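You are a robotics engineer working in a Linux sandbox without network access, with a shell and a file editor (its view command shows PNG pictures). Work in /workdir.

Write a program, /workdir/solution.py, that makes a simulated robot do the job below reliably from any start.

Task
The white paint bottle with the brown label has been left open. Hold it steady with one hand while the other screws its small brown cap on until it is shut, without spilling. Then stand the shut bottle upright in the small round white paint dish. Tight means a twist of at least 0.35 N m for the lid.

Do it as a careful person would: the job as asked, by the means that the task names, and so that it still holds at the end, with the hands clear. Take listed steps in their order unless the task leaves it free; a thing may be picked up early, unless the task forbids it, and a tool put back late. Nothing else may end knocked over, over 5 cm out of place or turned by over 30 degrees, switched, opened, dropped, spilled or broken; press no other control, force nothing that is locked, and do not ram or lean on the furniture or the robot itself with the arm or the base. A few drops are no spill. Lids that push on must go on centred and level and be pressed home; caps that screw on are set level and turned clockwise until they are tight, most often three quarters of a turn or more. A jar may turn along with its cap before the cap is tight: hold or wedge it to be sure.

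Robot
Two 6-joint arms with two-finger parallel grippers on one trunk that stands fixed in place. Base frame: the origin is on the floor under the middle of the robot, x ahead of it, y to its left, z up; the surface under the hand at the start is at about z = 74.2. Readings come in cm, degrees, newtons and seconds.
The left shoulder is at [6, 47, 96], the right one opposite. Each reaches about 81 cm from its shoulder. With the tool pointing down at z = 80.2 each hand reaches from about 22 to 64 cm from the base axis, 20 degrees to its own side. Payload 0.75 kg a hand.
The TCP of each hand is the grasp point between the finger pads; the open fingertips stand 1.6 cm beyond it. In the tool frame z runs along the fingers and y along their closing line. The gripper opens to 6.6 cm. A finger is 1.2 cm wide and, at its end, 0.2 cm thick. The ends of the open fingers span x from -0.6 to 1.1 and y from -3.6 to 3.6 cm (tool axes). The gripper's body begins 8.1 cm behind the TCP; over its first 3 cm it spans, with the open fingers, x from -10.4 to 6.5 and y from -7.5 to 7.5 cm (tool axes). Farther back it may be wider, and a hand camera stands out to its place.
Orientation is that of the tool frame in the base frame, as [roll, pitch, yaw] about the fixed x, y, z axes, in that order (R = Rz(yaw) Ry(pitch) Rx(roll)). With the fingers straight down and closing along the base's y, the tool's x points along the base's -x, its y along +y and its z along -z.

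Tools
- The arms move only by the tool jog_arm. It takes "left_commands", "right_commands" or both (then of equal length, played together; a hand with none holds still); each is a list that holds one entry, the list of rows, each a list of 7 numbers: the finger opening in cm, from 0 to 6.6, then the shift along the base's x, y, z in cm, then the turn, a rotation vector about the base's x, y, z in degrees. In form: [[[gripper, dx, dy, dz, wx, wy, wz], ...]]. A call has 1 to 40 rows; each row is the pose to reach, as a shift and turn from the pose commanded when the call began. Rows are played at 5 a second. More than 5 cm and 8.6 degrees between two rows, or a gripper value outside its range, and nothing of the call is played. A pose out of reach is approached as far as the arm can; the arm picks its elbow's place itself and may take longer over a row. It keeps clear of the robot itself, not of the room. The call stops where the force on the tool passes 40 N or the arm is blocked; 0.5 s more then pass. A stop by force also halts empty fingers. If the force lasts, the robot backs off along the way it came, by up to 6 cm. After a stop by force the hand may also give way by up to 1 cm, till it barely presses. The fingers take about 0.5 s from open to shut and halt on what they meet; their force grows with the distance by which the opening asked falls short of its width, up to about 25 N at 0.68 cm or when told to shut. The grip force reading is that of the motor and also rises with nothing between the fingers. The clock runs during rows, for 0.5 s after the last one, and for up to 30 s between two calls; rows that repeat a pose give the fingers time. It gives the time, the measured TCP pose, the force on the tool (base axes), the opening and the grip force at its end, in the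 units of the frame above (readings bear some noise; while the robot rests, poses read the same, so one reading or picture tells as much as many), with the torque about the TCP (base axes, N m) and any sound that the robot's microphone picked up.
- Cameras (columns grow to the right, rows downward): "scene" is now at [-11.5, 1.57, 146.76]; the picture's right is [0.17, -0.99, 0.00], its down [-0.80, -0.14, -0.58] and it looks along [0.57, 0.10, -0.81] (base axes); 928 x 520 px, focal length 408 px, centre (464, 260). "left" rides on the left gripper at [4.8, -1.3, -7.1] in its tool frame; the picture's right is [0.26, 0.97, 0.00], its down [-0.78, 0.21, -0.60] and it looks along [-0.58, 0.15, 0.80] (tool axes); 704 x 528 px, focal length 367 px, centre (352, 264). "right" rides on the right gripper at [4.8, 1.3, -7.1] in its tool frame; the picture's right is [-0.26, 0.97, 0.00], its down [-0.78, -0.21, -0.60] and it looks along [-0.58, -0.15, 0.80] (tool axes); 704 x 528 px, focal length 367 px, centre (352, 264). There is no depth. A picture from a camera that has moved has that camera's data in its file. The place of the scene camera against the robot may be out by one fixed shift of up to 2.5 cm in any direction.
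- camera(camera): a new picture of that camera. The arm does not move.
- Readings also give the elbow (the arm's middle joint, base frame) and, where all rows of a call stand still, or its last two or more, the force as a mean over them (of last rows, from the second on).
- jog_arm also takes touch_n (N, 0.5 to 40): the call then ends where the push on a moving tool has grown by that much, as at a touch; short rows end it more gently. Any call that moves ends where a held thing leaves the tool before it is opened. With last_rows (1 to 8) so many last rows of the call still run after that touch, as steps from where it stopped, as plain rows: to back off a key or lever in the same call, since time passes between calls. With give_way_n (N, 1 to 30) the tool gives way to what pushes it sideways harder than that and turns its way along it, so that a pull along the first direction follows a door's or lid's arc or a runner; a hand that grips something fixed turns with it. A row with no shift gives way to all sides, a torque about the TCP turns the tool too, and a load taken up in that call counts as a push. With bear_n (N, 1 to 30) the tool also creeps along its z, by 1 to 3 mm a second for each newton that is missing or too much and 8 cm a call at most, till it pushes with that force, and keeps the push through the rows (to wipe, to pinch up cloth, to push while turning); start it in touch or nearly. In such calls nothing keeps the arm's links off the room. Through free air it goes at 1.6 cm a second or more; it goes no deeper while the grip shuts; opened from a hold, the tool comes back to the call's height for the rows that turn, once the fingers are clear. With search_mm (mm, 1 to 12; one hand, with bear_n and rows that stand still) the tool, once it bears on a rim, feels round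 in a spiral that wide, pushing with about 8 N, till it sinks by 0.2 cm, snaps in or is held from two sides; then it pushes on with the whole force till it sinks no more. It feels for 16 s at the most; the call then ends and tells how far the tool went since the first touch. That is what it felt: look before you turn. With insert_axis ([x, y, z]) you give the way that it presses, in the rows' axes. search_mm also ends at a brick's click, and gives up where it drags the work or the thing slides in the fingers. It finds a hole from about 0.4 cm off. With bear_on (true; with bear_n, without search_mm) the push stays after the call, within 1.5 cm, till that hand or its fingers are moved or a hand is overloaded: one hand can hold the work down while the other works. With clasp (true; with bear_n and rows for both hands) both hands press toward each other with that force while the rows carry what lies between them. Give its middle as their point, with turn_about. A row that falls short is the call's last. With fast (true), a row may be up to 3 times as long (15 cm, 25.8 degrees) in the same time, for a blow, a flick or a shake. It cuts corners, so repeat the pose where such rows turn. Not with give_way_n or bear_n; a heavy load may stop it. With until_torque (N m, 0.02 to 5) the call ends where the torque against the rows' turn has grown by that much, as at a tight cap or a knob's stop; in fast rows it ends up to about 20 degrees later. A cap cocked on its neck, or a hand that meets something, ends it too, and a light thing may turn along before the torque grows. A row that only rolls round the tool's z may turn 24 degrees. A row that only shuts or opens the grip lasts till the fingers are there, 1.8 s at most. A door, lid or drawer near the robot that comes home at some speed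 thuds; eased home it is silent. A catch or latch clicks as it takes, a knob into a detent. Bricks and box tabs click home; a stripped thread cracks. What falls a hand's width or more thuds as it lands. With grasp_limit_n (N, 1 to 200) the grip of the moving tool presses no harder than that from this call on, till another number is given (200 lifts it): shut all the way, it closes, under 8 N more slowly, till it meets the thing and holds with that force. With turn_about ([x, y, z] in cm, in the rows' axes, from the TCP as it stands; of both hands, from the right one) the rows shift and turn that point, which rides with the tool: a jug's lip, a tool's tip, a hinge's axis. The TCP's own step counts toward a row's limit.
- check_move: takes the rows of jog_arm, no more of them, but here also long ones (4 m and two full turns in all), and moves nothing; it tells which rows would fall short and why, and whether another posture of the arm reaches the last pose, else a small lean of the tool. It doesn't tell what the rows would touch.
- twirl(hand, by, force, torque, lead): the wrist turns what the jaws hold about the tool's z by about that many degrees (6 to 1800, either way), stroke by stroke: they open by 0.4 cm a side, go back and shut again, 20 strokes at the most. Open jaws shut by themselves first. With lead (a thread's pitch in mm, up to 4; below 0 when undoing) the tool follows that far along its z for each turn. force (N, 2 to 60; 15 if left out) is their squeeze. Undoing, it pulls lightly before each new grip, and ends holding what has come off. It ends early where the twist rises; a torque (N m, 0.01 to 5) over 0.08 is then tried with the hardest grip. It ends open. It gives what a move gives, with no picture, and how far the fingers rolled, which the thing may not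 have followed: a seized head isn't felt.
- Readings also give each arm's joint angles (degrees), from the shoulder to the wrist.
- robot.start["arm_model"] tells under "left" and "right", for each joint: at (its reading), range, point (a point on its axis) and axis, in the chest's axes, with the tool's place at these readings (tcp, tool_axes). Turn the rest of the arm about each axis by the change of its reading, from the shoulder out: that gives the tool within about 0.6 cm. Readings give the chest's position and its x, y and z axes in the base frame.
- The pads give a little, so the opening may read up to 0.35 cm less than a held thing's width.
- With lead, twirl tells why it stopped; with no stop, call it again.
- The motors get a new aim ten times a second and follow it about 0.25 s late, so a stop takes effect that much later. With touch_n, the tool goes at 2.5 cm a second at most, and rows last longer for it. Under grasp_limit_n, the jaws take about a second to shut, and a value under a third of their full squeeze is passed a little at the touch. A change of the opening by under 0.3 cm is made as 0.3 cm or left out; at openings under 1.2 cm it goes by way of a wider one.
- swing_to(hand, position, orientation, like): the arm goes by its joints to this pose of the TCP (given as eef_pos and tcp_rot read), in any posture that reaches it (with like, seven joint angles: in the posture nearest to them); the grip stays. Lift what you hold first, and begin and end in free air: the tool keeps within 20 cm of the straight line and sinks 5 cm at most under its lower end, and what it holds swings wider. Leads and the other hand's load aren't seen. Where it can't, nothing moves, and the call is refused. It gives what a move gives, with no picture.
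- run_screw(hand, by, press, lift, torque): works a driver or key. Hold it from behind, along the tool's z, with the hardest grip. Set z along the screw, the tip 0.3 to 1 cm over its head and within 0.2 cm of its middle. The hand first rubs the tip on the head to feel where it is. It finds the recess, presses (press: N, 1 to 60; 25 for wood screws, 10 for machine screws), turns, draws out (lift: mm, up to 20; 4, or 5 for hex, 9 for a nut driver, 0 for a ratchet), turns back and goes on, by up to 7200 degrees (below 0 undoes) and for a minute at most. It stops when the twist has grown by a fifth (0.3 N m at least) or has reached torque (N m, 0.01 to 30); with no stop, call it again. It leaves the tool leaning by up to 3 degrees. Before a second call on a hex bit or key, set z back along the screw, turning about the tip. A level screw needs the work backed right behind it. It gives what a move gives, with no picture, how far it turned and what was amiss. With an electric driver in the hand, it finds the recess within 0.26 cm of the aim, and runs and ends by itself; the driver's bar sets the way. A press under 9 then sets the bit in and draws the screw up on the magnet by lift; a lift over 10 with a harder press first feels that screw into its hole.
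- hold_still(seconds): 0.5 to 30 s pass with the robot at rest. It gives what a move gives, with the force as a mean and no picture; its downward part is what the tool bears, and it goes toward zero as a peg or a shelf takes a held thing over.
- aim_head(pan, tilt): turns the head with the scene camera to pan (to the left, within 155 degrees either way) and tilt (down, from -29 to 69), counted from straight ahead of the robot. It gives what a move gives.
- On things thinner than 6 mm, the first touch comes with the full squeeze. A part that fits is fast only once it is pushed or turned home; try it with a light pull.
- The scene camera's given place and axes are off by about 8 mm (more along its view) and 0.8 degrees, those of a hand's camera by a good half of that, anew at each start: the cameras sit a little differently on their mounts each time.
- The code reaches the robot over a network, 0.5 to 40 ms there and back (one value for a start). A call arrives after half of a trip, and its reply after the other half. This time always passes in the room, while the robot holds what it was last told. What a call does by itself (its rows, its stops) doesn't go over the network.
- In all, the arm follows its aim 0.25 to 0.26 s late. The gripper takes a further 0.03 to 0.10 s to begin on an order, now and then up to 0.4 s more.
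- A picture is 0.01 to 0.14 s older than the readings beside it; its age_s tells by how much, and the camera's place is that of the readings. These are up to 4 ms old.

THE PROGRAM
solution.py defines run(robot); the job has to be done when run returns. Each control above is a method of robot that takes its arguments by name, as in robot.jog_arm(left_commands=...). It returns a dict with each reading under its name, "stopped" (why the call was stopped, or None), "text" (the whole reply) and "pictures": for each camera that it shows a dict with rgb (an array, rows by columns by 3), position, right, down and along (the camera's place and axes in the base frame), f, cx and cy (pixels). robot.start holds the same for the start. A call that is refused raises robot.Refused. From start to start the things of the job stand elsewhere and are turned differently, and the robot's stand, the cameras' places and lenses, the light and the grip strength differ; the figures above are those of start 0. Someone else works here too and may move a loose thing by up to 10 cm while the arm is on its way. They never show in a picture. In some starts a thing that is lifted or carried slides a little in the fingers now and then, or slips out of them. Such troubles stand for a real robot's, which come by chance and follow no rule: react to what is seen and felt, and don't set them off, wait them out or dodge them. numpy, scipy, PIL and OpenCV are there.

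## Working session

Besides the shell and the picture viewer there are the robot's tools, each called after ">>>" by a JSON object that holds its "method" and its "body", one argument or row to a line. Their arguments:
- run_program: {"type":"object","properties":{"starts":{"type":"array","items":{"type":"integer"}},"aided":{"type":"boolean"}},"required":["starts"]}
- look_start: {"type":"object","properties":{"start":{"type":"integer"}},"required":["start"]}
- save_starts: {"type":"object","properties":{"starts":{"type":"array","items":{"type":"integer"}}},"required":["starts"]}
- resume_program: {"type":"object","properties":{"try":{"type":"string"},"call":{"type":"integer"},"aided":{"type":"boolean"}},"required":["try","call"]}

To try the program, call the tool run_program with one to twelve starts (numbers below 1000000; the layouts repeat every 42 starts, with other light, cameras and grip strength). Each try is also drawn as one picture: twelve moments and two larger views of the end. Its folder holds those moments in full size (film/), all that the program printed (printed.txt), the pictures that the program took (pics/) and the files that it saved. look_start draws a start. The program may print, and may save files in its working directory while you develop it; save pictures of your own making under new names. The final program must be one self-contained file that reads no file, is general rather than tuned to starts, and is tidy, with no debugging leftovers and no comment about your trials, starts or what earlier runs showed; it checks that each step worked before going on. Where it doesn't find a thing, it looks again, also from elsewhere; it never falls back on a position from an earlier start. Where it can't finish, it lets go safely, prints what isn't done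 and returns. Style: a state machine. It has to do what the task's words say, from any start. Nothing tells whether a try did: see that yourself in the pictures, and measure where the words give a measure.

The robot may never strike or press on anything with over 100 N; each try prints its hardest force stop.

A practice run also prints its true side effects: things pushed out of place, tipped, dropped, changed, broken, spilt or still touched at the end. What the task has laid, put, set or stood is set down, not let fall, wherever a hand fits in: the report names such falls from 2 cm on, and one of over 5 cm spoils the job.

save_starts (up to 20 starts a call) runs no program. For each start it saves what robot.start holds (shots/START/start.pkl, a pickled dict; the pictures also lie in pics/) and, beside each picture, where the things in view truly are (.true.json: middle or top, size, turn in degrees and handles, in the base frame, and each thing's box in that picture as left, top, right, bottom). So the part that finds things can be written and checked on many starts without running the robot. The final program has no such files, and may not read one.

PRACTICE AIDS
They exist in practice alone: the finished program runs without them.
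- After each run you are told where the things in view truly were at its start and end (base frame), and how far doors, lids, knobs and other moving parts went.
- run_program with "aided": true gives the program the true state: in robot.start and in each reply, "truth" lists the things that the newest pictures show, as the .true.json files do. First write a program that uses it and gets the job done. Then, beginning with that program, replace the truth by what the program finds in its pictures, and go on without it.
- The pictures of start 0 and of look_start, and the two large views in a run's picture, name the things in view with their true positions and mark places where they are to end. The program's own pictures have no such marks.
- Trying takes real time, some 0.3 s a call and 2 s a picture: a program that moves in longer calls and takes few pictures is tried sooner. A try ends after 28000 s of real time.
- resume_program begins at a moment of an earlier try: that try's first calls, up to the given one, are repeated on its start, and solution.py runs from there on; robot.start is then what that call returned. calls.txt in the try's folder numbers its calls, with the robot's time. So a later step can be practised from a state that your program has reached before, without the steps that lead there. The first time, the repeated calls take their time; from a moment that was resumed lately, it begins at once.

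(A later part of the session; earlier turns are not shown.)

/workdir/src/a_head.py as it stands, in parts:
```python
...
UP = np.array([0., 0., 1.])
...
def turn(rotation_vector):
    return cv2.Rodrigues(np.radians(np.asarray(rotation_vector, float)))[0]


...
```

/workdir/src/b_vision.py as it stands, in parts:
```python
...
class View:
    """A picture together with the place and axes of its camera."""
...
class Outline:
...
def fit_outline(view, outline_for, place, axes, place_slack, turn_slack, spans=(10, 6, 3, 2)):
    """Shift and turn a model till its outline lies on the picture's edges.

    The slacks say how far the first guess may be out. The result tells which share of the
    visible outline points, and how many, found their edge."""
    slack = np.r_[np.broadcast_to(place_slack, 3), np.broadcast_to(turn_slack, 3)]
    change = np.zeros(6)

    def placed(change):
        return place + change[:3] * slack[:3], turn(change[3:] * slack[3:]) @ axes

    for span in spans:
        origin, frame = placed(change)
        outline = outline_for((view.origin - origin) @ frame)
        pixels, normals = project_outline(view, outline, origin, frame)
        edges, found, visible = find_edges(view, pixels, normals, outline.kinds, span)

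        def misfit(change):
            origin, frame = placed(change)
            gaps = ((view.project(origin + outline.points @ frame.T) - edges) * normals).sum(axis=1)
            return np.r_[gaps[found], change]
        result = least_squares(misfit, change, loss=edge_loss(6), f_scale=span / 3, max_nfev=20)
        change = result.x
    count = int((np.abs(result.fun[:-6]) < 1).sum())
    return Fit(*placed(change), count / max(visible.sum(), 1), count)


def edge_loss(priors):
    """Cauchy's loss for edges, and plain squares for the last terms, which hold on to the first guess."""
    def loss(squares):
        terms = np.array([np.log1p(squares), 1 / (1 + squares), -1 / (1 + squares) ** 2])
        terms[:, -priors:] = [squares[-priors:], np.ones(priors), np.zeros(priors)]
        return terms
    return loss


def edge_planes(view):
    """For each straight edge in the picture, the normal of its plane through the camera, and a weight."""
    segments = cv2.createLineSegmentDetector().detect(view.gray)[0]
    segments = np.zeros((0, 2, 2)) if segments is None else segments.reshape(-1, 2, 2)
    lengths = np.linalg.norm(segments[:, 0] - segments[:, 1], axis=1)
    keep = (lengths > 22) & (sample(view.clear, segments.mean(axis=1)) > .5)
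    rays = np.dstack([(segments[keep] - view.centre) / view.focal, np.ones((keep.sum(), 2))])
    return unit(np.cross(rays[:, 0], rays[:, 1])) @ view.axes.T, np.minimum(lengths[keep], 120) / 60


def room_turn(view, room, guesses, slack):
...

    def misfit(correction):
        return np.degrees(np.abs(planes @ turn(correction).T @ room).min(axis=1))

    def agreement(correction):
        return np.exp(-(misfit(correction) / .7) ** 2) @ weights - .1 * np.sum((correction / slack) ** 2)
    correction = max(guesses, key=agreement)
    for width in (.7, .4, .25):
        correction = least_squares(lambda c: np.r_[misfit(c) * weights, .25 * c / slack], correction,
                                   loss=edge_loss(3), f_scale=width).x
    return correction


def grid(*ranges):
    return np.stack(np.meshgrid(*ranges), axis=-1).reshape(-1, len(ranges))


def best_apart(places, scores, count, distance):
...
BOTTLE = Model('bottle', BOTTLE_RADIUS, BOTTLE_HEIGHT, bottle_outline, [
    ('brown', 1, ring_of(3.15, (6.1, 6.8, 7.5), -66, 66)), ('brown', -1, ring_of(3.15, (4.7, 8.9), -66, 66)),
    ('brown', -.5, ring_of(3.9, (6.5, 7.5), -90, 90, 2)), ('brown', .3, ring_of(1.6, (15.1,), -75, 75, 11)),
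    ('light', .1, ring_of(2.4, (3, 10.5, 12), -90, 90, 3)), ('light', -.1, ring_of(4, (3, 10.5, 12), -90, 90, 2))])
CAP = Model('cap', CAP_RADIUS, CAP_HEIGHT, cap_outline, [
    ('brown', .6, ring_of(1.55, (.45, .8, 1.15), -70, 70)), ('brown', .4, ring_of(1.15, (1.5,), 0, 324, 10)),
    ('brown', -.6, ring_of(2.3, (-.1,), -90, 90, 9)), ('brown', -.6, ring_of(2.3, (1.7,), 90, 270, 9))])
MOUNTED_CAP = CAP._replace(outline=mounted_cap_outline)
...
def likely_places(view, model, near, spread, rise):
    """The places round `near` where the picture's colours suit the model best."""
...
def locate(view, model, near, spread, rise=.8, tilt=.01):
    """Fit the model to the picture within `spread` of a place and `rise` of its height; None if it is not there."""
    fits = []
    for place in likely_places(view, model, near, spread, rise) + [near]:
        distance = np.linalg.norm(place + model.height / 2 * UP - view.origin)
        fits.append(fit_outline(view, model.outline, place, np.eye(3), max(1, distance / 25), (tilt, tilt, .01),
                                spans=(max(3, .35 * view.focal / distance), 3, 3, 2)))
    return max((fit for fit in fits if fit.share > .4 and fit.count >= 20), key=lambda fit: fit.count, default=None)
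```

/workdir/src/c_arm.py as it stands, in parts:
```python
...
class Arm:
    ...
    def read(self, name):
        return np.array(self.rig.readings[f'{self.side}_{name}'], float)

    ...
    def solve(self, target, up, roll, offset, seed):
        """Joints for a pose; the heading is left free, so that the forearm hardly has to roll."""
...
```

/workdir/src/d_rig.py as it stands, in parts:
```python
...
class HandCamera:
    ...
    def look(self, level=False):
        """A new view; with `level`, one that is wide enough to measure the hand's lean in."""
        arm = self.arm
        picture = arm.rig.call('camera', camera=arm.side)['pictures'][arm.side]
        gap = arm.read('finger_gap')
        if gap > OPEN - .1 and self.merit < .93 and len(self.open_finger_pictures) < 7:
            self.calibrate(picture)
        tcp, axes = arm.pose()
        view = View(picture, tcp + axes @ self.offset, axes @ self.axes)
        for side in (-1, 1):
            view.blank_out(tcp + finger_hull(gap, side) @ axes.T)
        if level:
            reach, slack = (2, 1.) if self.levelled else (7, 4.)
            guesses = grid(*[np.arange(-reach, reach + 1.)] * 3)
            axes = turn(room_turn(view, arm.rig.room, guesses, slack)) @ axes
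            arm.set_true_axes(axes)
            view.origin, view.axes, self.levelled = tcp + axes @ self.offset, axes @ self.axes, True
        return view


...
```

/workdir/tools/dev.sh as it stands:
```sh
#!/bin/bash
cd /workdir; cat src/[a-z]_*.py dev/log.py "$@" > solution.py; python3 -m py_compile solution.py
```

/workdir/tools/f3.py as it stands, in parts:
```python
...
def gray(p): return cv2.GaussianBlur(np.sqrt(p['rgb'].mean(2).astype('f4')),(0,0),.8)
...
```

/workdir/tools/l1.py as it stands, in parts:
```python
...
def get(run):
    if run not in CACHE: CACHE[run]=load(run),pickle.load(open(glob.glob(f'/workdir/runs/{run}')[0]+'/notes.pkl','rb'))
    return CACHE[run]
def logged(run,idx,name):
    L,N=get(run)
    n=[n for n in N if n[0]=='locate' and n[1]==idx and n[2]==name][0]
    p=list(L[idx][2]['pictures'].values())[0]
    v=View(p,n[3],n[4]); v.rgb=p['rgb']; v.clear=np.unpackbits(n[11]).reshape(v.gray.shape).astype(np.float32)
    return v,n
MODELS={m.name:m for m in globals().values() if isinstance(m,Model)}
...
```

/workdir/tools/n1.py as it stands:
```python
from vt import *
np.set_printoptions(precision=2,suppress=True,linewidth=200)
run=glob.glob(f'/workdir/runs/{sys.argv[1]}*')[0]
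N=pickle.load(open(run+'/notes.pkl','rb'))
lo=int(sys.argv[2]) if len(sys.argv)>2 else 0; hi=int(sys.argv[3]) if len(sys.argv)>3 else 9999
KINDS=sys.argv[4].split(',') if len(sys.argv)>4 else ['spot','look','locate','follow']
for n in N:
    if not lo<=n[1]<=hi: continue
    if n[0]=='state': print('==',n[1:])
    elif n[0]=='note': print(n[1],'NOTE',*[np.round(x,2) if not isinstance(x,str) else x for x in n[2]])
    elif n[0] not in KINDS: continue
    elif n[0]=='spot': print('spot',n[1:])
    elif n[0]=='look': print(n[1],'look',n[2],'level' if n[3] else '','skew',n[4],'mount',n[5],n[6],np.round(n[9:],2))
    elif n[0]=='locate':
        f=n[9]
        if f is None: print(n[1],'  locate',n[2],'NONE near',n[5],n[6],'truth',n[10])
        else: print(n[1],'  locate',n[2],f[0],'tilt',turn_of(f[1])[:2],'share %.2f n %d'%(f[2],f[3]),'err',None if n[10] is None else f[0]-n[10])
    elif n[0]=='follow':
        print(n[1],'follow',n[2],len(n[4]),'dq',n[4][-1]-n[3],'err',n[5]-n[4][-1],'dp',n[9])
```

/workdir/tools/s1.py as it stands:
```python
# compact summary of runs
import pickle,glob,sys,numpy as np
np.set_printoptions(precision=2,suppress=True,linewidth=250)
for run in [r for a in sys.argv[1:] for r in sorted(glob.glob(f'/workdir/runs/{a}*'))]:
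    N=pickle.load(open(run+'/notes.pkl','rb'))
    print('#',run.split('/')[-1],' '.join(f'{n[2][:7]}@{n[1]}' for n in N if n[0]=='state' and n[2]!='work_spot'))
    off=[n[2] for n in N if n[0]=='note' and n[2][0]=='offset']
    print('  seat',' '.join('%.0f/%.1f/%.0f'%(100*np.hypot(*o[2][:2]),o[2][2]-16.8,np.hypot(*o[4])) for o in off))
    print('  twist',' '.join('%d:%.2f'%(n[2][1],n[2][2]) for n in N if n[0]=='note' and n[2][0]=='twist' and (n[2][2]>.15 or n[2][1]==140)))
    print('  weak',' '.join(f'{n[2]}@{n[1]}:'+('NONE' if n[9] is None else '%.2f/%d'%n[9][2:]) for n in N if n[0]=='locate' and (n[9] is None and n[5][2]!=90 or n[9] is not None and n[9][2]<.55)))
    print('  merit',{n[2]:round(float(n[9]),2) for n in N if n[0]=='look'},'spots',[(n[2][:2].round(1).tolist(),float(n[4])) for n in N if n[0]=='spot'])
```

```bash
cd /workdir && python3 - <<'EOF'
B='src/b_vision.py'
s=open(B).read()
a=s.index("    def misfit(correction):\n        return np.degrees(np.abs(planes"); b=s.index("def grid(")
s=s[:a]+'''    def misfit(correction):
        turned = planes @ turn(correction).T
        nearest = room.T[np.abs(turned @ room).argmin(axis=1)]
        return np.degrees((turned * nearest).sum(axis=1)), np.cross(turned, nearest)

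    def agreement(correction):
        return np.exp(-(misfit(correction)[0] / .7) ** 2) @ weights - .1 * np.sum((correction / slack) ** 2)
    correction, prior = max(guesses, key=agreement), np.eye(3) * (.25 / slack) ** 2
    for width in (.8, .8, .6, .6, .4, .4):
        errors, slopes = misfit(correction)
        pull = slopes.T * weights ** 2 * np.exp(-.5 * (errors / width) ** 2)
        correction = correction - np.linalg.solve(pull @ slopes + prior, pull @ errors + prior @ correction)
    return correction


'''+s[b:]
s=s.replace("loss=edge_loss(6)","loss=edge_loss")
a=s.index("def edge_loss"); b=s.index("def edge_planes")
s=s[:a]+'''def edge_loss(squares):
    """Cauchy's loss for edges, and plain squares for the last six terms, which hold on to the first guess."""
    terms = np.array([np.log1p(squares), 1 / (1 + squares), -1 / (1 + squares) ** 2])
    terms[:, -6:] = [squares[-6:], np.ones(6), np.zeros(6)]
    return terms


'''+s[b:]
open(B,'w').write(s)
D='src/d_rig.py'
s=open(D).read()
s=s.replace("reach, slack = (2, 1.) if self.levelled else (7, 4.)","reach, slack = (3, 1.2) if self.levelled else (7, 4.)")
open(D,'w').write(s)
EOF
cd tools && cat > l4.py <<'EOF'
# regression of all logged locates with the current source
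from l1 import *
for run in [r.split('/')[-1] for a in sys.argv[1:] for r in sorted(glob.glob(f'/workdir/runs/{a}*'))]:
    L,N=get(run)
    for n in N:
        if n[0]!='locate': continue
        p=list(L[n[1]][2]['pictures'].values())[0]
        v=View(p,n[3],n[4]); v.clear=np.unpackbits(n[11]).reshape(v.gray.shape).astype(np.float32)
        m=CAP if n[2]=='cap' else MODELS[n[2]]
        if n[2]=='cap' and n[5][2]>88 and 'right' in L[n[1]][2]['pictures'] and np.linalg.norm(n[3][:2]-n[5][:2])<14: m=MOUNTED_CAP
        f=locate(v,m,n[5],n[6],*n[7],**n[8]); o=n[9]
        if (f is None)!=(o is None) or f is not None and (np.linalg.norm(f.place-o[0])>.35 or f.share<o[2]-.06):
            print(run,n[1],n[2],'old',None if o is None else (o[0],round(o[2],2)),'new',None if f is None else (f.place,round(f.share,2)),'T',n[10])
EOF
sed -i 's/spans=(max(3, .35 \* view.focal \/ distance), 3, 3, 2)))/spans=np.maximum(np.array([.45, .22, 0, 0]) * view.focal \/ distance, (3, 3, 3, 2))))/' ../src/b_vision.py; tail -9 ../src/b_vision.py; time python3 l4.py 020 | grep -v dish
```

```text
def locate(view, model, near, spread, rise=.8, tilt=.01):
    """Fit the model to the picture within `spread` of a place and `rise` of its height; None if it is not there."""
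    fits = []
    for place in likely_places(view, model, near, spread, rise) + [near]:
        distance = np.linalg.norm(place + model.height / 2 * UP - view.origin)
        fits.append(fit_outline(view, model.outline, place, np.eye(3), max(1, distance / 25), (tilt, tilt, .01),
                                spans=np.maximum(np.array([.45, .22, 0, 0]) * view.focal / distance, (3, 3, 3, 2))))
    return max((fit for fit in fits if fit.share > .4 and fit.count >= 20), key=lambda fit: fit.count, default=None)

020_start16 72 bottle old (array([45.26, -8.27, 74.69]), np.float64(0.8)) new (array([45.23, -8.23, 74.77]), np.float64(0.72)) T [45.4 -8.1 74.2]
020_start16 87 cap old (array([47.2 , -7.75, 88.09]), np.float64(0.71)) new (array([46.95, -7.72, 88.34]), np.float64(0.72)) T [45.4 -8.1 90. ]
020_start16 170 bottle old (array([33.03, -4.18, 78.18]), np.float64(0.53)) new (array([33.18, -4.44, 77.91]), np.float64(0.55)) T [33.1 -4.3 77.5]
020_start5 40 bottle old (array([36.55, -8.46, 75.64]), np.float64(0.69)) new (array([36.09, -8.39, 76.32]), np.float64(0.7)) T [36.9 -9.5 74.2]
020_start7 101 bottle old (array([42.63, -8.68, 75.57]), np.float64(0.72)) new (array([41.98, -8.55, 76.41]), np.float64(0.75)) T [43.3 -9.1 74.2]
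real	0m36.530s
user	0m35.605s
sys	0m1.036s
```

```bash
cd /workdir/tools && cat > /tmp/x.py <<'EOF'
import sys; sys.path.insert(0,'/workdir/tools')
from l1 import *
for run,idx in (('020_start7',88),('020_start16',74)):
    v,n=logged(run,idx,'bottle')
    print(n[9] is None, n[5], n[10], np.linalg.norm(n[5]+8.4*UP-v.origin), likely_places(v,BOTTLE,n[5],n[6],.8))
    for sp in ((10,6,3,2),(8.3,4,3,2),(12,6,3,2),(6,3,3,2)):
        f=fit_outline(v,BOTTLE.outline,n[5],np.eye(3),1,.01,sp); print(sp,f.place,f.share,f.count)
EOF
python3 /tmp/x.py; python3 n1.py 020_start16 60 120 locate | cut -c1-130
```

```text
True [43.09 -8.96 74.16] [43.3 -9.1 74.2] 20.989284558860714 [array([43.49, -9.36, 74.56]), array([42.69, -8.16, 74.56]), array([ 44.69, -11.36,  73.76])]
(10, 6, 3, 2) [43.28 -9.13 73.68] 0.8333333333333334 45
(8.3, 4, 3, 2) [43.28 -9.13 73.68] 0.8333333333333334 45
(12, 6, 3, 2) [43.28 -9.13 73.68] 0.8333333333333334 45
(6, 3, 3, 2) [43.17 -8.97 74.09] 0.35714285714285715 20
True [45.26 -8.27 74.69] [45.4 -8.1 74.2] 21.93482260336704 [array([42.86, -7.47, 75.49]), array([44.86, -8.67, 75.49]), array([44.86, -9.87, 75.09])]
(10, 6, 3, 2) [44.32 -8.84 74.53] 0.875 49
(8.3, 4, 3, 2) [44.32 -8.84 74.53] 0.875 49
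(12, 6, 3, 2) [44.32 -8.84 74.53] 0.875 49
(6, 3, 3, 2) [45.   -8.48 74.53] 0.27586206896551724 16
60   locate bottle [44.91 -7.62 75.3 ] tilt [ 0. -0.] share 0.82 n 66 err [-0.49  0.48  1.1 ]
60 NOTE offset [ 0.04  0.02 16.5 ] [ 0.04  0.02 16.5 ] tilt [-0.69 -0.49] 34 39
63   locate bottle [44.96 -7.6  75.3 ] tilt [-0. -0.] share 0.81 n 65 err [-0.44  0.5   1.1 ]
63 NOTE offset [ 0.09  0.01 15.99] [ 0.04  0.06 15.99] tilt [-0.2   0.03] 35 37
66   locate bottle [44.98 -7.6  75.27] tilt [0. 0.] share 0.79 n 63 err [-0.42  0.5   1.07]
66   locate cap [45.22 -7.38 91.04] tilt [-0.  0.] share 0.90 n 72 err [-0.18  0.72  1.04]
== (68, 'hold_bottle', 134.5)
72   locate bottle [45.26 -8.27 74.69] tilt [-0. -0.] share 0.80 n 51 err [-0.14 -0.17  0.49]
74   locate bottle NONE near [45.26 -8.27 74.69] 12 truth [45.4 -8.1 74.2]
== (74, 'let_go', 145.7)
== (78, 'survey', 159.0)
82   locate dish [32.72 -4.62 74.98] tilt [ 0. -0.] share 1.00 n 60 err [-0.78  0.48  0.73]
85   locate dish [33.09 -4.67 74.49] tilt [0. 0.] share 1.00 n 60 err [-0.41  0.43  0.24]
87   locate dish [32.7  -4.6  74.96] tilt [ 0. -0.] share 1.00 n 60 err [-0.8   0.5   0.71]
87   locate bottle [45.26 -7.65 74.17] tilt [-0. -0.] share 0.69 n 44 err [-0.14  0.45 -0.03]
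87   locate cap [47.2  -7.75 88.09] tilt [-0.  0.] share 0.71 n 57 err [ 1.8   0.35 -1.91]
== (87, 'bring_bottle', 169.4)
== (87, 'work_spot', 169.4)
90   locate bottle [45.25 -8.27 74.66] tilt [-0. -0.] share 0.81 n 52 err [-0.15 -0.17  0.46]
92   locate bottle [44.34 -8.86 74.52] tilt [-0.  0.] share 0.85 n 51 err [-1.06 -0.76  0.32]
94   locate bottle [43.91 -8.88 74.53] tilt [0. 0.] share 0.69 n 40 err [-1.49 -0.78  0.33]
== (107, 'hold_bottle', 211.9)
111   locate bottle [44.53 -9.06 74.64] tilt [-0. -0.] share 0.77 n 49 err [-0.07 -0.16  0.44]
113   locate bottle [43.55 -9.67 74.51] tilt [-0.  0.] share 0.89 n 50 err [-1.05 -0.77  0.31]
115   locate bottle [43.11 -9.69 74.57] tilt [0. 0.] share 0.71 n 41 err [-1.49 -0.79  0.37]
== (117, 'screw_cap', 237.5)
119   locate cap [44.29 -8.38 90.85] tilt [0. 0.] share 0.75 n 60 err [-0.61  0.62  0.75]
```

```bash
cd /workdir/tools && sed -i 's/np.array(\[.45, .22, 0, 0\])/np.array([.6, .3, 0, 0])/' ../src/b_vision.py; python3 l4.py 018 019 020 | grep -v dish | cut -c1-190
```

```text
018_start1 9 bottle old (array([41.8 , -6.83, 77.31]), np.float64(0.72)) new (array([42.9 , -6.92, 76.14]), np.float64(0.72)) T [44.3 -7.2 74.2]
018_start1 23 bottle old (array([43.49, -7.29, 74.88]), np.float64(0.88)) new (array([43.88, -6.91, 74.63]), np.float64(0.89)) T [44.3 -7.2 74.2]
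018_start1 27 bottle old (array([43.49, -7.29, 74.89]), np.float64(0.88)) new (array([43.89, -6.9 , 74.63]), np.float64(0.89)) T [44.3 -7.2 74.2]
018_start1 38 bottle old (array([43.47, -7.31, 74.89]), np.float64(0.88)) new (array([43.86, -6.93, 74.64]), np.float64(0.89)) T [44.3 -7.2 74.2]
018_start1 44 bottle old (array([43.48, -7.3 , 74.89]), np.float64(0.88)) new (array([43.88, -6.91, 74.64]), np.float64(0.88)) T [44.3 -7.2 74.2]
018_start1 47 bottle old (array([43.49, -7.31, 74.89]), np.float64(0.86)) new (array([43.88, -6.92, 74.63]), np.float64(0.88)) T [44.3 -7.2 74.2]
018_start1 50 bottle old (array([43.34, -7.23, 74.92]), np.float64(0.79)) new (array([43.75, -6.8 , 74.64]), np.float64(0.78)) T [44.1 -7.1 74.2]
018_start1 53 bottle old (array([43.3 , -7.13, 74.89]), np.float64(0.89)) new (array([43.69, -6.74, 74.63]), np.float64(0.89)) T [44.1 -7.  74.2]
018_start1 59 bottle old (array([43.52, -6.46, 75.05]), np.float64(0.88)) new (array([43.93, -7.  , 74.61]), np.float64(0.86)) T [44.1 -7.  74.2]
018_start1 61 bottle old (array([43.8 , -6.61, 74.35]), np.float64(0.75)) new (array([44.04, -6.91, 74.27]), np.float64(0.8)) T [44.1 -7.  74.2]
018_start1 67 cap old (array([43.57, -6.79, 90.78]), np.float64(0.51)) new (array([43.77, -6.6 , 90.35]), np.float64(0.7)) T [44.  -7.  90.1]
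018_start1 120 bottle old (array([ 30.02, -13.05,  78.35]), np.float64(0.73)) new (array([ 30.38, -13.83,  77.85]), np.float64(0.75)) T [ 30.3 -13.6  77.8]
018_start1 122 bottle old (array([ 29.63, -13.34,  78.39]), np.float64(0.73)) new (array([ 30.03, -14.25,  77.77]), np.float64(0.72)) T [ 29.9 -13.9  77.8]
018_start1 127 bottle old (array([ 29.64, -13.25,  75.22]), np.float64(0.72)) new (array([ 29.97, -13.96,  75.02]), np.float64(0.72)) T [ 29.9 -13.8  74.6]
018_start7 9 bottle old (array([56.8 , -1.86, 76.33]), np.float64(0.73)) new (array([57.94, -1.88, 75.37]), np.float64(0.78)) T [57.1 -0.5 74.2]
018_start7 12 bottle old (array([57.01, -1.  , 73.67]), np.float64(0.81)) new (array([57.42, -1.36, 73.3 ]), np.float64(0.72)) T [57.1 -0.5 74.2]
018_start7 14 bottle old (array([57.32, -1.21, 73.82]), np.float64(0.61)) new (array([57.89, -1.69, 73.62]), np.float64(0.82)) T [57.1 -0.5 74.2]
018_start7 16 bottle old None new (array([57.2 , -0.51, 73.63]), np.float64(0.66)) T [57.1 -0.5 74.2]
019_start0 9 bottle old (array([46.94,  6.45, 76.11]), np.float64(0.67)) new (array([48.15,  6.6 , 74.85]), np.float64(0.69)) T [48.2  7.7 74.2]
019_start0 12 bottle old (array([47.52,  8.27, 74.97]), np.float64(0.84)) new (array([48.15,  7.75, 74.37]), np.float64(0.86)) T [48.2  7.7 74.2]
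019_start0 41 bottle old (array([38.7 , -6.12, 74.23]), np.float64(0.84)) new (array([39.07, -5.71, 73.94]), np.float64(0.84)) T [38.6 -5.1 74.2]
019_start10 9 bottle old (array([46.98, 13.91, 76.42]), np.float64(0.69)) new (array([48.31, 14.23, 75.11]), np.float64(0.72)) T [49.1 13.9 74.2]
019_start10 12 bottle old (array([48.67, 14.58, 74.7 ]), np.float64(0.8)) new (array([49.36, 14.13, 74.17]), np.float64(0.81)) T [49.1 13.9 74.2]
019_start10 14 bottle old (array([48.91, 14.29, 74.06]), np.float64(0.64)) new (array([49.22, 14.08, 74.03]), np.float64(0.82)) T [49.1 13.9 74.2]
019_start10 41 bottle old (array([ 31.72, -16.37,  75.01]), np.float64(0.82)) new (array([ 32.12, -15.94,  74.74]), np.float64(0.85)) T [ 32.4 -16.5  74.2]
019_start10 46 bottle old (array([ 31.76, -16.37,  75.04]), np.float64(0.85)) new (array([ 32.15, -15.93,  74.77]), np.float64(0.85)) T [ 32.4 -16.5  74.2]
019_start10 49 bottle old (array([ 31.76, -16.37,  75.03]), np.float64(0.85)) new (array([ 32.14, -15.95,  74.77]), np.float64(0.86)) T [ 32.4 -16.5  74.2]
019_start10 59 bottle old (array([ 31.74, -16.38,  75.03]), np.float64(0.84)) new (array([ 32.14, -15.95,  74.76]), np.float64(0.88)) T [ 32.4 -16.5  74.2]
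019_start10 63 bottle old (array([ 31.75, -16.36,  75.03]), np.float64(0.84)) new (array([ 32.14, -15.93,  74.77]), np.float64(0.88)) T [ 32.3 -16.5  74.2]
019_start10 66 bottle old (array([ 31.75, -16.38,  75.03]), np.float64(0.84)) new (array([ 32.14, -15.95,  74.77]), np.float64(0.88)) T [ 32.4 -16.5  74.2]
019_start10 72 bottle old (array([ 31.74, -16.39,  75.03]), np.float64(0.84)) new (array([ 32.12, -15.97,  74.77]), np.float64(0.86)) T [ 32.4 -16.5  74.2]
019_start10 75 bottle old (array([ 31.72, -16.37,  75.04]), np.float64(0.85)) new (array([ 32.11, -15.93,  74.77]), np.float64(0.88)) T [ 32.3 -16.5  74.2]
019_start10 78 bottle old (array([ 31.57, -16.26,  75.08]), np.float64(0.69)) new (array([ 31.97, -15.78,  74.78]), np.float64(0.69)) T [ 32.2 -16.4  74.2]
019_start10 81 bottle old (array([ 31.42, -16.01,  75.04]), np.float64(0.85)) new (array([ 31.81, -15.56,  74.77]), np.float64(0.85)) T [ 32.  -16.1  74.2]
019_start10 87 bottle old (array([ 32.07, -15.37,  74.75]), np.float64(0.66)) new (array([ 32.51, -16.21,  74.1 ]), np.float64(0.69)) T [ 32.  -16.1  74.2]
019_start10 89 bottle old (array([ 32.03, -15.51,  74.12]), np.float64(0.7)) new (array([ 32.26, -15.98,  74.1 ]), np.float64(0.9)) T [ 32.  -16.1  74.2]
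019_start10 95 cap old (array([ 32.07, -15.84,  90.86]), np.float64(0.59)) new (array([ 32.2 , -15.69,  90.53]), np.float64(0.75)) T [ 32.2 -16.1  90.1]
019_start10 136 bottle old (array([38.95, -6.02, 78.09]), np.float64(0.86)) new (array([39.51, -6.81, 77.51]), np.float64(0.86)) T [39.4 -7.1 77.3]
019_start10 140 bottle old (array([38.92, -6.18, 77.93]), np.float64(0.88)) new (array([39.47, -6.97, 77.35]), np.float64(0.86)) T [39.4 -7.4 77.1]
019_start10 145 bottle old (array([39.12, -6.33, 75.33]), np.float64(0.78)) new (array([39.69, -7.12, 74.94]), np.float64(0.78)) T [39.5 -7.2 74.6]
019_start29 9 bottle old (array([ 38.18, -25.07,  77.99]), np.float64(0.69)) new (array([ 39.15, -25.6 ,  76.87]), np.float64(0.7)) T [ 39.9 -25.   74.2]
019_start7 9 bottle old (array([56.16, -2.09, 76.4 ]), np.float64(0.75)) new (array([57.43, -2.11, 75.31]), np.float64(0.8)) T [57.1 -0.5 74.2]
019_start7 12 bottle old (array([56.4 , -0.06, 74.54]), np.float64(0.79)) new (array([56.8 , -0.38, 74.22]), np.float64(0.73)) T [57.1 -0.5 74.2]
019_start7 14 bottle old (array([56.49, -0.08, 73.93]), np.float64(0.67)) new (array([57.03, -0.56, 73.72]), np.float64(0.77)) T [57.1 -0.5 74.2]
019_start7 16 bottle old None new (array([57.18, -0.53, 73.63]), np.float64(0.67)) T [57.1 -0.5 74.2]
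020_start16 72 bottle old (array([45.26, -8.27, 74.69]), np.float64(0.8)) new (array([45.23, -8.23, 74.77]), np.float64(0.72)) T [45.4 -8.1 74.2]
020_start16 74 bottle old None new (array([44.32, -8.84, 74.53]), np.float64(0.88)) T [45.4 -8.1 74.2]
020_start16 87 cap old (array([47.2 , -7.75, 88.09]), np.float64(0.71)) new (array([46.95, -7.72, 88.34]), np.float64(0.72)) T [45.4 -8.1 90. ]
020_start5 40 bottle old (array([36.55, -8.46, 75.64]), np.float64(0.69)) new (array([36.09, -8.39, 76.32]), np.float64(0.7)) T [36.9 -9.5 74.2]
020_start7 88 bottle old None new (array([43.28, -9.13, 73.68]), np.float64(0.83)) T [43.3 -9.1 74.2]
020_start7 101 bottle old (array([42.63, -8.68, 75.57]), np.float64(0.72)) new (array([41.98, -8.55, 76.41]), np.float64(0.75)) T [43.3 -9.1 74.2]
```

```bash
cd /workdir && tools/dev.sh
```

```text
(no output)
```

>>> {"method": "run_program", "body": {
  "starts": [4,5,6,8,9,11,12,13],
  "aided": true
}}

```text
start 4: the program ran to its end; ended at 910 s after 511 calls; force stops 0; side effects: none; picture: runs/021_start4/film.png
truly, at the start (base frame, cm): sepia wash bottle middle [47.9, -4.9, 82.6], turned -54.0 degrees; paint dish middle [24.9, -15.4, 75.4], turned 56.0 degrees; flatbed scanner scan button middle [36.9, -29.8, 83.5], slid to -0.0 (shut 0.0, open 0.2); scanner lid middle [64.3, -31.7, 85.0], turned to -0.0 degrees (shut 0.0, open 80.0); lid middle [50.9, 5.7, 75.0], turned -45.0 degrees
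truly, at the end (base frame, cm): sepia wash bottle middle [24.8, -15.4, 83.0], turned 24.0 degrees; paint dish middle [24.9, -15.4, 75.4], turned 56.0 degrees; lid middle [24.8, -15.4, 91.0], turned 42.0 degrees; flatbed scanner scan button middle [36.9, -29.8, 83.5], slid to -0.0 (shut 0.0, open 0.2); scanner lid middle [64.3, -31.7, 85.0], turned to -0.0 degrees (shut 0.0, open 80.0)
truly, parts that move: flatbed scanner scan button slides from 0 (shut) to 2 (open) mm: -0 at the start, -0 to -0 on the way, -0 at the end; scanner lid turns from 0 (shut) to 80 (open) degrees: -0 at the start, -0 to -0 on the way, -0 at the end
set_cap: the left arm does not reach [45. -9. 92.]
set_cap: the left arm does not reach [46. -9. 92.]
set_cap: the left arm does not reach [ 46. -10.  92.]

start 5: the program ran to its end; ended at 272 s after 147 calls; force stops 0; side effects: none; picture: runs/021_start5/film.png
truly, at the start (base frame, cm): sepia wash bottle middle [52.7, 2.1, 82.6], turned 53.0 degrees; paint dish middle [24.5, -8.1, 75.4], turned -92.0 degrees; flatbed scanner scan button middle [26.3, -33.4, 83.5], slid to -0.0 (shut 0.0, open 0.2); lid middle [40.3, 2.1, 75.0], turned -45.0 degrees; scanner lid middle [53.7, -35.3, 85.0], turned to -0.0 degrees (shut 0.0, open 80.0)
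truly, at the end (base frame, cm): sepia wash bottle middle [24.6, -8.2, 83.0], turned 50.0 degrees; paint dish middle [24.5, -8.1, 75.4], turned -92.0 degrees; flatbed scanner scan button middle [26.3, -33.4, 83.5], slid to -0.0 (shut 0.0, open 0.2); lid middle [24.6, -8.2, 91.0], turned 57.0 degrees; scanner lid middle [53.7, -35.3, 85.0], turned to -0.0 degrees (shut 0.0, open 80.0)
truly, parts that move: flatbed scanner scan button slides from 0 (shut) to 2 (open) mm: -0 at the start, -0 to -0 on the way, -0 at the end; scanner lid turns from 0 (shut) to 80 (open) degrees: -0 at the start, -0 to -0 on the way, -0 at the end; printer paper drawer slides from 0 (shut) to 306 (open) mm: 0 at the start, 0 to 0 on the way, 0 at the end; printer power switch turns from -7 (shut) to 7 (open) degrees: 7 at the start, 7 to 7 on the way, 7 at the end; printer print button slides from 0 (shut) to 2 (open) mm: -0 at the start, -0 to -0 on the way, -0 at the end

start 6: the program ran to its end; ended at 304 s after 180 calls; force stops 0; side effects: none; picture: runs/021_start6/film.png
truly, at the start (base frame, cm): sepia wash bottle middle [53.2, 7.0, 82.6], turned -90.0 degrees; paint dish middle [30.7, -7.5, 75.4], turned -37.0 degrees; flatbed scanner scan button middle [44.0, -22.8, 83.5], slid to -0.0 (shut 0.0, open 0.2)
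truly, at the end (base frame, cm): sepia wash bottle middle [32.1, -8.3, 83.0], turned -97.0 degrees; paint dish middle [31.4, -7.9, 75.4], turned -37.0 degrees; lid middle [32.1, -8.3, 91.0], turned 33.0 degrees; flatbed scanner scan button middle [44.0, -22.8, 83.5], slid to -0.0 (shut 0.0, open 0.2)
truly, parts that move: flatbed scanner scan button slides from 0 (shut) to 2 (open) mm: -0 at the start, -0 to -0 on the way, -0 at the end; scanner lid turns from 0 (shut) to 80 (open) degrees: -0 at the start, -0 to -0 on the way, -0 at the end

start 8: the program ran to its end; ended at 416 s after 243 calls; force stops 0; side effects: none; picture: runs/021_start8/film.png
truly, at the start (base frame, cm): sepia wash bottle middle [51.0, 0.5, 82.6], turned 125.0 degrees; paint dish middle [44.3, -17.4, 75.4], turned -54.0 degrees; flatbed scanner scan button middle [47.5, -26.3, 83.5], slid to -0.0 (shut 0.0, open 0.2)
truly, at the end (base frame, cm): sepia wash bottle middle [36.9, -10.7, 82.6], turned 70.0 degrees; paint dish middle [44.3, -17.4, 75.4], turned -54.0 degrees; lid middle [36.9, -10.7, 90.6], turned 7.0 degrees; flatbed scanner scan button middle [47.5, -26.3, 83.5], slid to -0.0 (shut 0.0, open 0.2)
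truly, parts that move: flatbed scanner scan button slides from 0 (shut) to 2 (open) mm: -0 at the start, -0 to -0 on the way, -0 at the end; scanner lid turns from 0 (shut) to 80 (open) degrees: -0 at the start, -0 to -0 on the way, -0 at the end
fetch_cap: the left camera does not see the cap where it was
fetch_cap: the left camera does not see the cap where it was
stand_in_dish: the left camera does not see the dish where it was
survey: the left camera does not see the dish where it was
Not done: the bottle does not stand in the dish.

start 9: the program ran to its end; ended at 289 s after 160 calls; force stops 0; side effects: none; picture: runs/021_start9/film.png
truly, at the start (base frame, cm): sepia wash bottle middle [54.7, 3.4, 82.6], turned 138.0 degrees; paint dish middle [36.7, -23.1, 75.4], turned 119.0 degrees; flatbed scanner scan button middle [47.5, -26.3, 83.5], slid to -0.0 (shut 0.0, open 0.2); lid middle [61.5, 9.2, 75.0], turned -45.0 degrees
truly, at the end (base frame, cm): sepia wash bottle middle [36.5, -23.0, 83.0], turned 112.0 degrees; paint dish middle [36.7, -23.1, 75.4], turned 119.0 degrees; lid middle [36.5, -23.0, 91.0], turned 15.0 degrees; flatbed scanner scan button middle [47.5, -26.3, 83.5], slid to -0.0 (shut 0.0, open 0.2)
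truly, parts that move: flatbed scanner scan button slides from 0 (shut) to 2 (open) mm: -0 at the start, -0 to -0 on the way, -0 at the end; scanner lid turns from 0 (shut) to 80 (open) degrees: -0 at the start, -0 to -0 on the way, -0 at the end

start 11: the program ran to its end; ended at 266 s after 145 calls; force stops 0; side effects: none; picture: runs/021_start11/film.png
truly, at the start (base frame, cm): sepia wash bottle middle [37.7, 0.2, 82.6], turned -97.0 degrees; paint dish middle [32.9, -15.9, 75.4], turned -65.0 degrees; flatbed scanner scan button middle [36.9, -29.8, 83.5], slid to -0.0 (shut 0.0, open 0.2); lid middle [50.9, 5.7, 75.0], turned -45.0 degrees; scanner lid middle [64.3, -31.7, 85.0], turned to -0.0 degrees (shut 0.0, open 80.0)
truly, at the end (base frame, cm): sepia wash bottle middle [32.7, -15.9, 83.0], turned -113.0 degrees; paint dish middle [32.9, -15.9, 75.4], turned -65.0 degrees; lid middle [32.7, -15.9, 91.0], turned 23.0 degrees; flatbed scanner scan button middle [36.9, -29.8, 83.5], slid to -0.0 (shut 0.0, open 0.2); scanner lid middle [64.3, -31.7, 85.0], turned to -0.0 degrees (shut 0.0, open 80.0)
truly, parts that move: flatbed scanner scan button slides from 0 (shut) to 2 (open) mm: -0 at the start, -0 to -0 on the way, -0 at the end; scanner lid turns from 0 (shut) to 80 (open) degrees: -0 at the start, -0 to -0 on the way, -0 at the end

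start 12: the program ran to its end; ended at 429 s after 287 calls; force stops 0; side effects: none; picture: runs/021_start12/film.png
truly, at the start (base frame, cm): sepia wash bottle middle [53.2, 5.4, 82.6], turned 144.0 degrees; paint dish middle [35.6, 0.4, 75.4], turned 52.0 degrees; flatbed scanner scan button middle [44.0, -22.8, 83.5], slid to -0.0 (shut 0.0, open 0.2); lid middle [58.0, 12.8, 75.0], turned -45.0 degrees
truly, at the end (base frame, cm): sepia wash bottle middle [35.5, 0.4, 83.0], turned 139.0 degrees; paint dish middle [35.6, 0.4, 75.4], turned 52.0 degrees; flatbed scanner scan button middle [44.0, -22.8, 83.5], slid to -0.0 (shut 0.0, open 0.2); lid middle [35.5, 0.4, 91.0], turned 38.0 degrees
truly, parts that move: flatbed scanner scan button slides from 0 (shut) to 2 (open) mm: -0 at the start, -0 to -0 on the way, -0 at the end; scanner lid turns from 0 (shut) to 80 (open) degrees: -0 at the start, -0 to -0 on the way, -0 at the end

start 13: the program ran to its end; ended at 353 s after 196 calls; force stops 0; side effects: wash bottle tipped; wash bottle was dropped, not set down; picture: runs/021_start13/film.png
truly, at the start (base frame, cm): sepia wash bottle middle [45.4, 10.6, 82.6], turned 121.0 degrees; paint dish middle [35.2, -11.3, 75.4], turned -166.0 degrees; flatbed scanner scan button middle [40.4, -26.3, 83.5], slid to -0.0 (shut 0.0, open 0.2); lid middle [54.4, 9.2, 75.0], turned -45.0 degrees; scanner lid middle [67.8, -28.2, 85.0], turned to -0.0 degrees (shut 0.0, open 80.0)
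truly, at the end (base frame, cm): sepia wash bottle middle [22.2, -11.7, 77.3], turned -159.0 degrees; paint dish middle [35.4, -11.5, 75.4], turned -169.0 degrees; flatbed scanner scan button middle [40.4, -26.3, 83.5], slid to -0.0 (shut 0.0, open 0.2)
truly, parts that move: flatbed scanner scan button slides from 0 (shut) to 2 (open) mm: -0 at the start, -0 to -0 on the way, -0 at the end; scanner lid turns from 0 (shut) to 80 (open) degrees: -0 at the start, -0 to -0 on the way, -0 at the end
fetch_cap: the left camera does not see the cap where it was
survey: the left camera does not see the dish where it was
check: the bottle does not stand upright in the dish
survey: the bottle is not found
Not done: the bottle does not stand in the dish.
```

```bash
cd /workdir/tools && python3 s1.py 021 | cut -c1-420
```

```text
# 021_start11 survey@0 bring_b@9 fetch_c@25 set_cap@35 hold_bo@71 screw_c@80 stand_i@115 check@143
  seat 81/2.0/0 4/0.8/0 3/0.2/0 6/-0.6/1 12/-1.0/1
  twist 140:0.08 120:0.56 126:0.73
  weak bottle@9:0.53/34
  merit {'left': 0.94, 'right': 0.93} spots [([35.5, -3.0], 1.0)]
# 021_start12 survey@0 bring_b@9 fetch_c@26 set_cap@37 hold_bo@212 screw_c@222 stand_i@264 check@285
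  seat 193/2.4/0 1/1.2/1 11/0.6/0 21/0.5/1 20/0.1/0 2/0.4/0 21/0.0/1 27/0.2/1 10/0.5/0 5/0.2/1 5/0.4/1 8/0.0/1 6/0.6/1 7/0.3/1 8/0.5/1 5/0.3/1 24/0.0/1 24/0.6/0 2/0.2/1 7/0.1/0 18/0.3/1 10/0.9/1 3/0.4/0 9/-0.3/1 3/-0.7/1
  twist 140:0.08 120:0.45 126:0.61 132:0.70
  weak 
  merit {'left': 0.96, 'right': 0.91} spots [([42.5, -8.5], 1.0)]
# 021_start13 survey@0 bring_b@12 fetch_c@29 let_go@37 survey@41 let_go@48 survey@49 bring_b@58 fetch_c@58 set_cap@67 hold_bo@99 screw_c@108 stand_i@146 check@173 let_go@174 survey@175 let_go@196
  seat 121/1.6/1 9/0.8/1 2/0.6/1 8/-0.4/1 14/-0.8/1
  twist 140:0.04 140:0.63
  weak cap@9:NONE cap@35:0.54/43 cap@37:NONE dish@48:NONE dish@56:0.51/46 dish@149:0.54/49 dish@161:0.52/47 bottle@174:NONE bottle@184:NONE bottle@186:NONE bottle@189:NONE bottle@192:NONE bottle@195:NONE
  merit {'left': 0.96, 'right': 1.0} spots [([33.0, -0.5], 1.0), ([35.6, -4.2], 1.0)]
# 021_start4 survey@0 bring_b@9 fetch_c@28 set_cap@38 let_go@69 survey@81 bring_b@90 fetch_c@110 set_cap@120 let_go@223 survey@235 bring_b@244 fetch_c@263 set_cap@273 let_go@315 survey@327 bring_b@336 fetch_c@353 set_cap@363 hold_bo@431 screw_c@441 stand_i@479 check@509
  seat 34/2.1/2 7/0.9/1 7/0.8/1 43/2.5/1 2/1.0/1 8/0.3/0 2/0.4/0 8/0.1/0 5/0.4/0 16/0.1/0 21/0.9/1 16/-0.0/2 6/0.2/0 6/0.5/0 11/-0.1/0 7/0.5/0 8/0.3/1 14/0.5/1 8/1.1/2 41/2.4/2 6/1.1/1 11/0.5/0 3/0.0/3 58/3.0/2 4/1.4/1 7/0.5/1 14/0.7/0 7/0.4/1 5/0.4/0 2/-0.3/1 18/-0.8/1
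  twist 140:0.03 140:0.14 20:0.72
  weak 
  merit {'left': 0.93, 'right': 0.95} spots [([43.0, -9.0], 1.0), ([43.0, -9.0], 1.0), ([43.0, -9.0], 1.0), ([44.0, -10.0], 1.0), ([43.0, -9.0], 1.0), ([44.2, -10.6], 1.0), ([43.0, -9.0], 1.0), ([45.1, -11.5], 1.0)]
# 021_start5 survey@0 bring_b@9 fetch_c@27 set_cap@38 hold_bo@75 screw_c@85 stand_i@124 check@145
  seat 152/2.3/1 3/0.8/1 3/0.4/1 9/-0.4/1 13/-0.9/0
  twist 140:0.06 120:0.54 126:0.69
  weak 
  merit {'left': 0.94, 'right': 0.91} spots [([35.5, -10.5], 1.0)]
# 021_start6 survey@0 bring_b@9 fetch_c@26 set_cap@36 hold_bo@107 screw_c@116 stand_i@154 check@178
  seat 125/1.9/2 7/0.8/1 4/0.4/1 6/0.0/1 8/0.4/1 3/0.9/0 7/0.4/1 8/-0.6/0 14/-0.9/1
  twist 140:0.07 120:0.52 126:0.53 132:0.62 138:0.76
  weak 
  merit {'left': 0.98, 'right': 0.91} spots [([42.0, -8.0], 1.0)]
# 021_start8 survey@0 bring_b@9 fetch_c@28 let_go@34 survey@38 bring_b@47 fetch_c@47 let_go@54 survey@58 bring_b@67 fetch_c@67 set_cap@76 hold_bo@187 screw_c@196 stand_i@228 let_go@231 survey@235 let_go@242
  seat 53/2.3/1 8/0.8/1 5/0.3/0 10/-0.0/1 7/0.4/0 6/0.4/1 8/0.3/0 6/0.4/0 4/-0.2/0 6/0.2/2 9/0.5/2 7/0.4/0 12/0.0/1 18/0.6/1 3/0.4/0 3/-0.4/1 3/-0.7/1
  twist 140:0.09 120:0.55 126:0.72
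  weak cap@34:NONE dish@45:0.42/38 cap@52:0.53/42 cap@54:NONE dish@65:0.52/47 dish@231:NONE dish@242:NONE
  merit {'left': 0.94, 'right': 0.96} spots [([39.0, -5.5], 1.0), ([39.0, -5.5], 1.0), ([32.3, -8.3], 1.0), ([35.5, -10.9], 1.0)]
# 021_start9 survey@0 bring_b@9 fetch_c@27 set_cap@37 hold_bo@92 screw_c@101 stand_i@134 check@158
  seat 105/1.4/1 13/0.8/1 14/0.5/0 3/0.2/1 4/-0.6/0 8/-0.7/1
  twist 140:0.06 140:0.64
  weak 
  merit {'left': 0.94, 'right': 0.97} spots [([42.5, -8.5], 1.0)]
```

View /workdir/runs/021_start13/film.png

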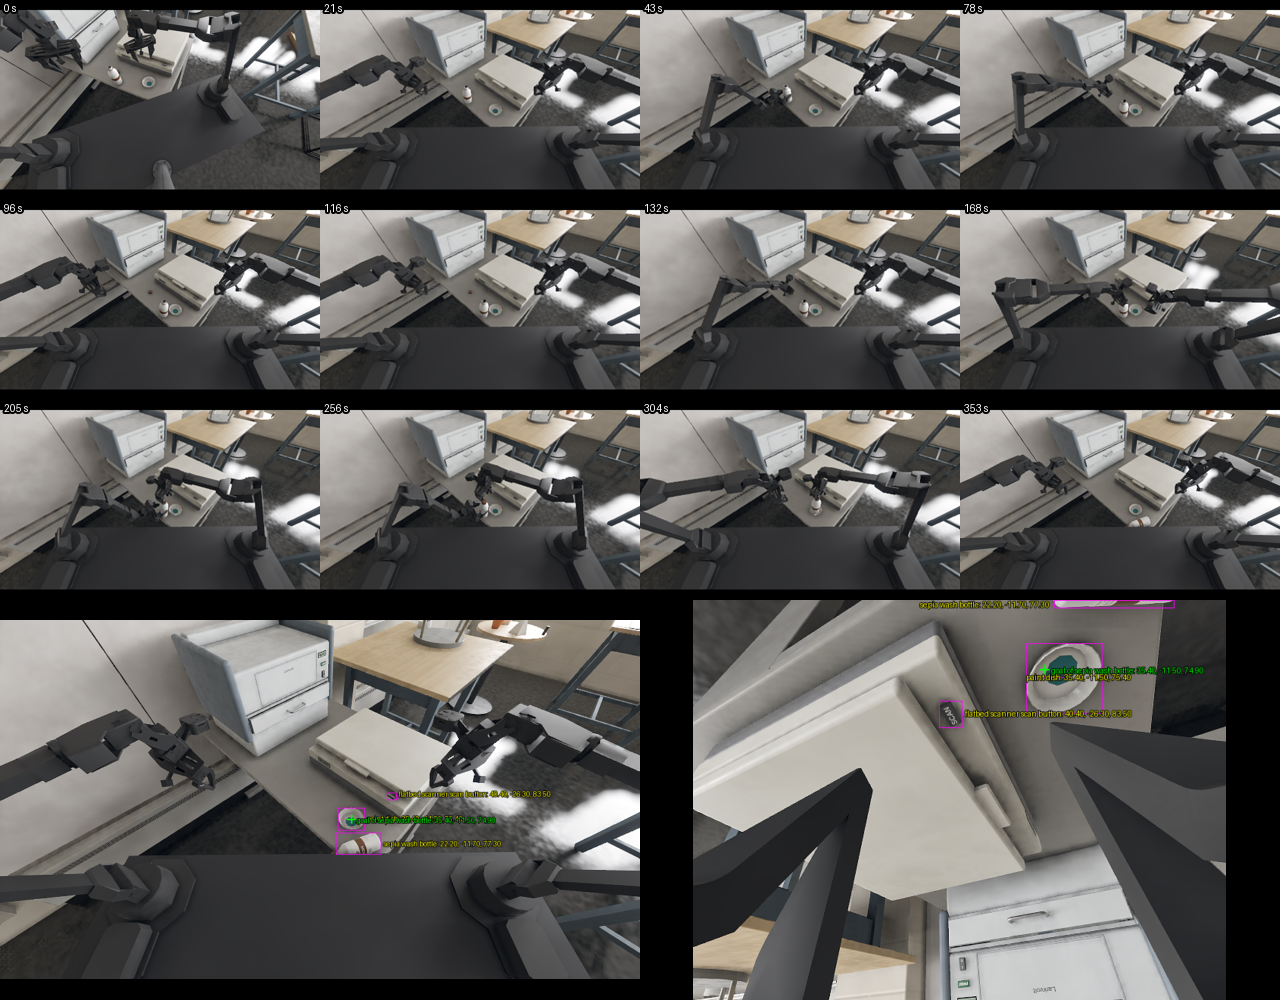

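```bash
cd /workdir/tools && python3 n1.py 021_start13 146 175 locate | cut -c1-150; python3 t5.py 021_start13 155 174 right | cut -c1-220; cat t5.py
```

```text
== (146, 'stand_in_dish', 258.7)
149   locate dish [ 36.33 -12.63  72.1 ] tilt [-0.  0.] share 0.54 n 49 err [ 1.13 -1.33 -2.15]
151   locate cap [31.78 -2.13 90.46] tilt [ 0. -0.] share 0.75 n 60 err [-0.32  0.07  0.66]
159   locate cap [31.76 -2.15 90.49] tilt [ 0. -0.] share 0.72 n 58 err [-0.34  0.05  0.69]
161   locate dish [ 36.44 -12.73  71.98] tilt [-0.  0.] share 0.52 n 47 err [ 1.24 -1.43 -2.27]
166   locate bottle [ 35.78 -12.86  78.27] tilt [-0.  0.] share 0.86 n 55 err [-1.12 -0.06  0.57]
166   locate dish [ 33.69 -10.82  75.26] tilt [-0.  0.] share 1.00 n 68 err [-1.51  0.48  1.01]
169   locate bottle [ 33.92 -11.38  78.  ] tilt [-0.  0.] share 0.72 n 46 err [-0.98 -0.38  0.2 ]
169   locate dish [ 33.72 -10.89  75.16] tilt [-0.  0.] share 0.98 n 64 err [-1.48  0.41  0.91]
== (173, 'check', 312.4)
174   locate bottle NONE near [ 33.72 -10.89  74.6 ] 2.5 truth [ 22.2 -11.7  68.9]
== (174, 'let_go', 312.4)
== (175, 'survey', 316.0)
155 277.7 4 [31.7 -2.1 92. ] [ 176.6    1.3 -121.9] gap 6.6 0.1 [ 1.5  2.7 -1.4]  []
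156 279.0 4 [31.7 -2.1 92.1] [ 176.6    1.3 -121.9] gap 6.6 0.1 [-1.8 -3.8 -1.4]  []
157 280.3 4 [31.7 -2.1 92.1] [ 176.6    1.3 -121.9] gap 6.6 0.1 [-5.2 -9.1 -2.5]  []
158 281.6 4 [31.8 -2.1 92. ] [ 176.7    1.3 -122. ] gap 6.6 0.0 [-0.3  0.3 -0.2]  []
159 cam right [('sep', [32.1, -2.2, 82.6], 0), ('lid', [32.1, -2.2, 90.6], 0)]
160 283.5 5 [31.8 -2.1 92. ] [ 176.8    1.3 -122.1] gap 3.17 32.8 [-1.5  0.3  0. ]  []
161 cam left [('sep', [32.2, -2.2, 82.6], 0), ('lid', [32.2, -2.2, 90.6], 0)]
162 286.8 13 [31.9 -2.2 94.7] [ 176.7    0.5 -121.5] gap 3.17 32.9 [-3.1 -3.9 -6.8]  []
163 288.7 6 [31.7 -2.1 94.8] [ 176.7    0.8 -121.5] gap 3.17 33.2 [-2.4 -1.6 -6.3]  []
164 290.5 6 [31.9 -2.1 95.2] [ 176.7    1.6 -121.6] gap 3.17 33.4 [-2.9 -5.6 -6.1]  []
165 295.3 21 [ 36.6 -12.8  95.4] [ 176.7    1.4 -133.8] gap 3.17 32.4 [-2.7 -4.  -6.2]  []
166 cam left [('sep', [36.9, -12.8, 86.1], 0), ('lid', [36.9, -12.9, 94.1], 0)]
167 298.1 10 [ 34.7 -10.7  95.2] [ 176.8    1.2 -130.8] gap 3.17 32.9 [ 9.6 12.9 -0.4]  []
168 299.9 6 [ 34.5 -10.9  95.5] [ 176.9    0.9 -130.5] gap 3.17 33.0 [-2.4 -4.7 -4.8]  []
169 cam left [('sep', [34.9, -11.0, 86.2], 0), ('lid', [34.9, -11.0, 94.2], 0)]
170 304.2 17 [ 34.5 -11.   92.3] [ 176.8    1.3 -130.9] gap 3.17 33.2 [ 0.9  0.7 -1.1]  []
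171 305.9 5 [ 34.5 -10.9  92.3] [ 177.     1.5 -130.8] gap 6.58 0.3 [ 2.4  2.3 -0.5]  []
172 309.0 13 [ 34.5 -10.9  99.3] [ 176.8    2.  -130.4] gap 6.58 0.0 [ 0.9  0.1 -1.7]  []
173 312.4 14 [ 27.7 -30.7 106.8] [ 175.5   17.1 -151.9] gap 6.58 0.1 [4.9 3.5 8.3]  []
from vt import *
np.set_printoptions(precision=1,suppress=True,linewidth=250)
L=load(sys.argv[1]); side=sys.argv[4]
for i in range(int(sys.argv[2]),min(int(sys.argv[3]),len(L))):
    n,kw,e=L[i]; T={t['name']:t for t in e.get('truth') or []}
    if n=='camera':
        print(i,'cam',kw['camera'],[(k[:3],T[k]['centre'],T[k]['tilt']) for k in ('sepia wash bottle','lid') if k in T]); continue
    if side+'_commands' in kw:
        print(i,e['clock'],len(kw[side+'_commands'][0]),np.array(e[side+'_eef_pos']),np.array(e[side+'_tcp_rot']),'gap',e[side+'_finger_gap'],e[side+'_grip_force'],np.array(e[side+'_force']),e['stopped'] or '',[l for l in e['text'].split('\n') if 'sound' in l])
```

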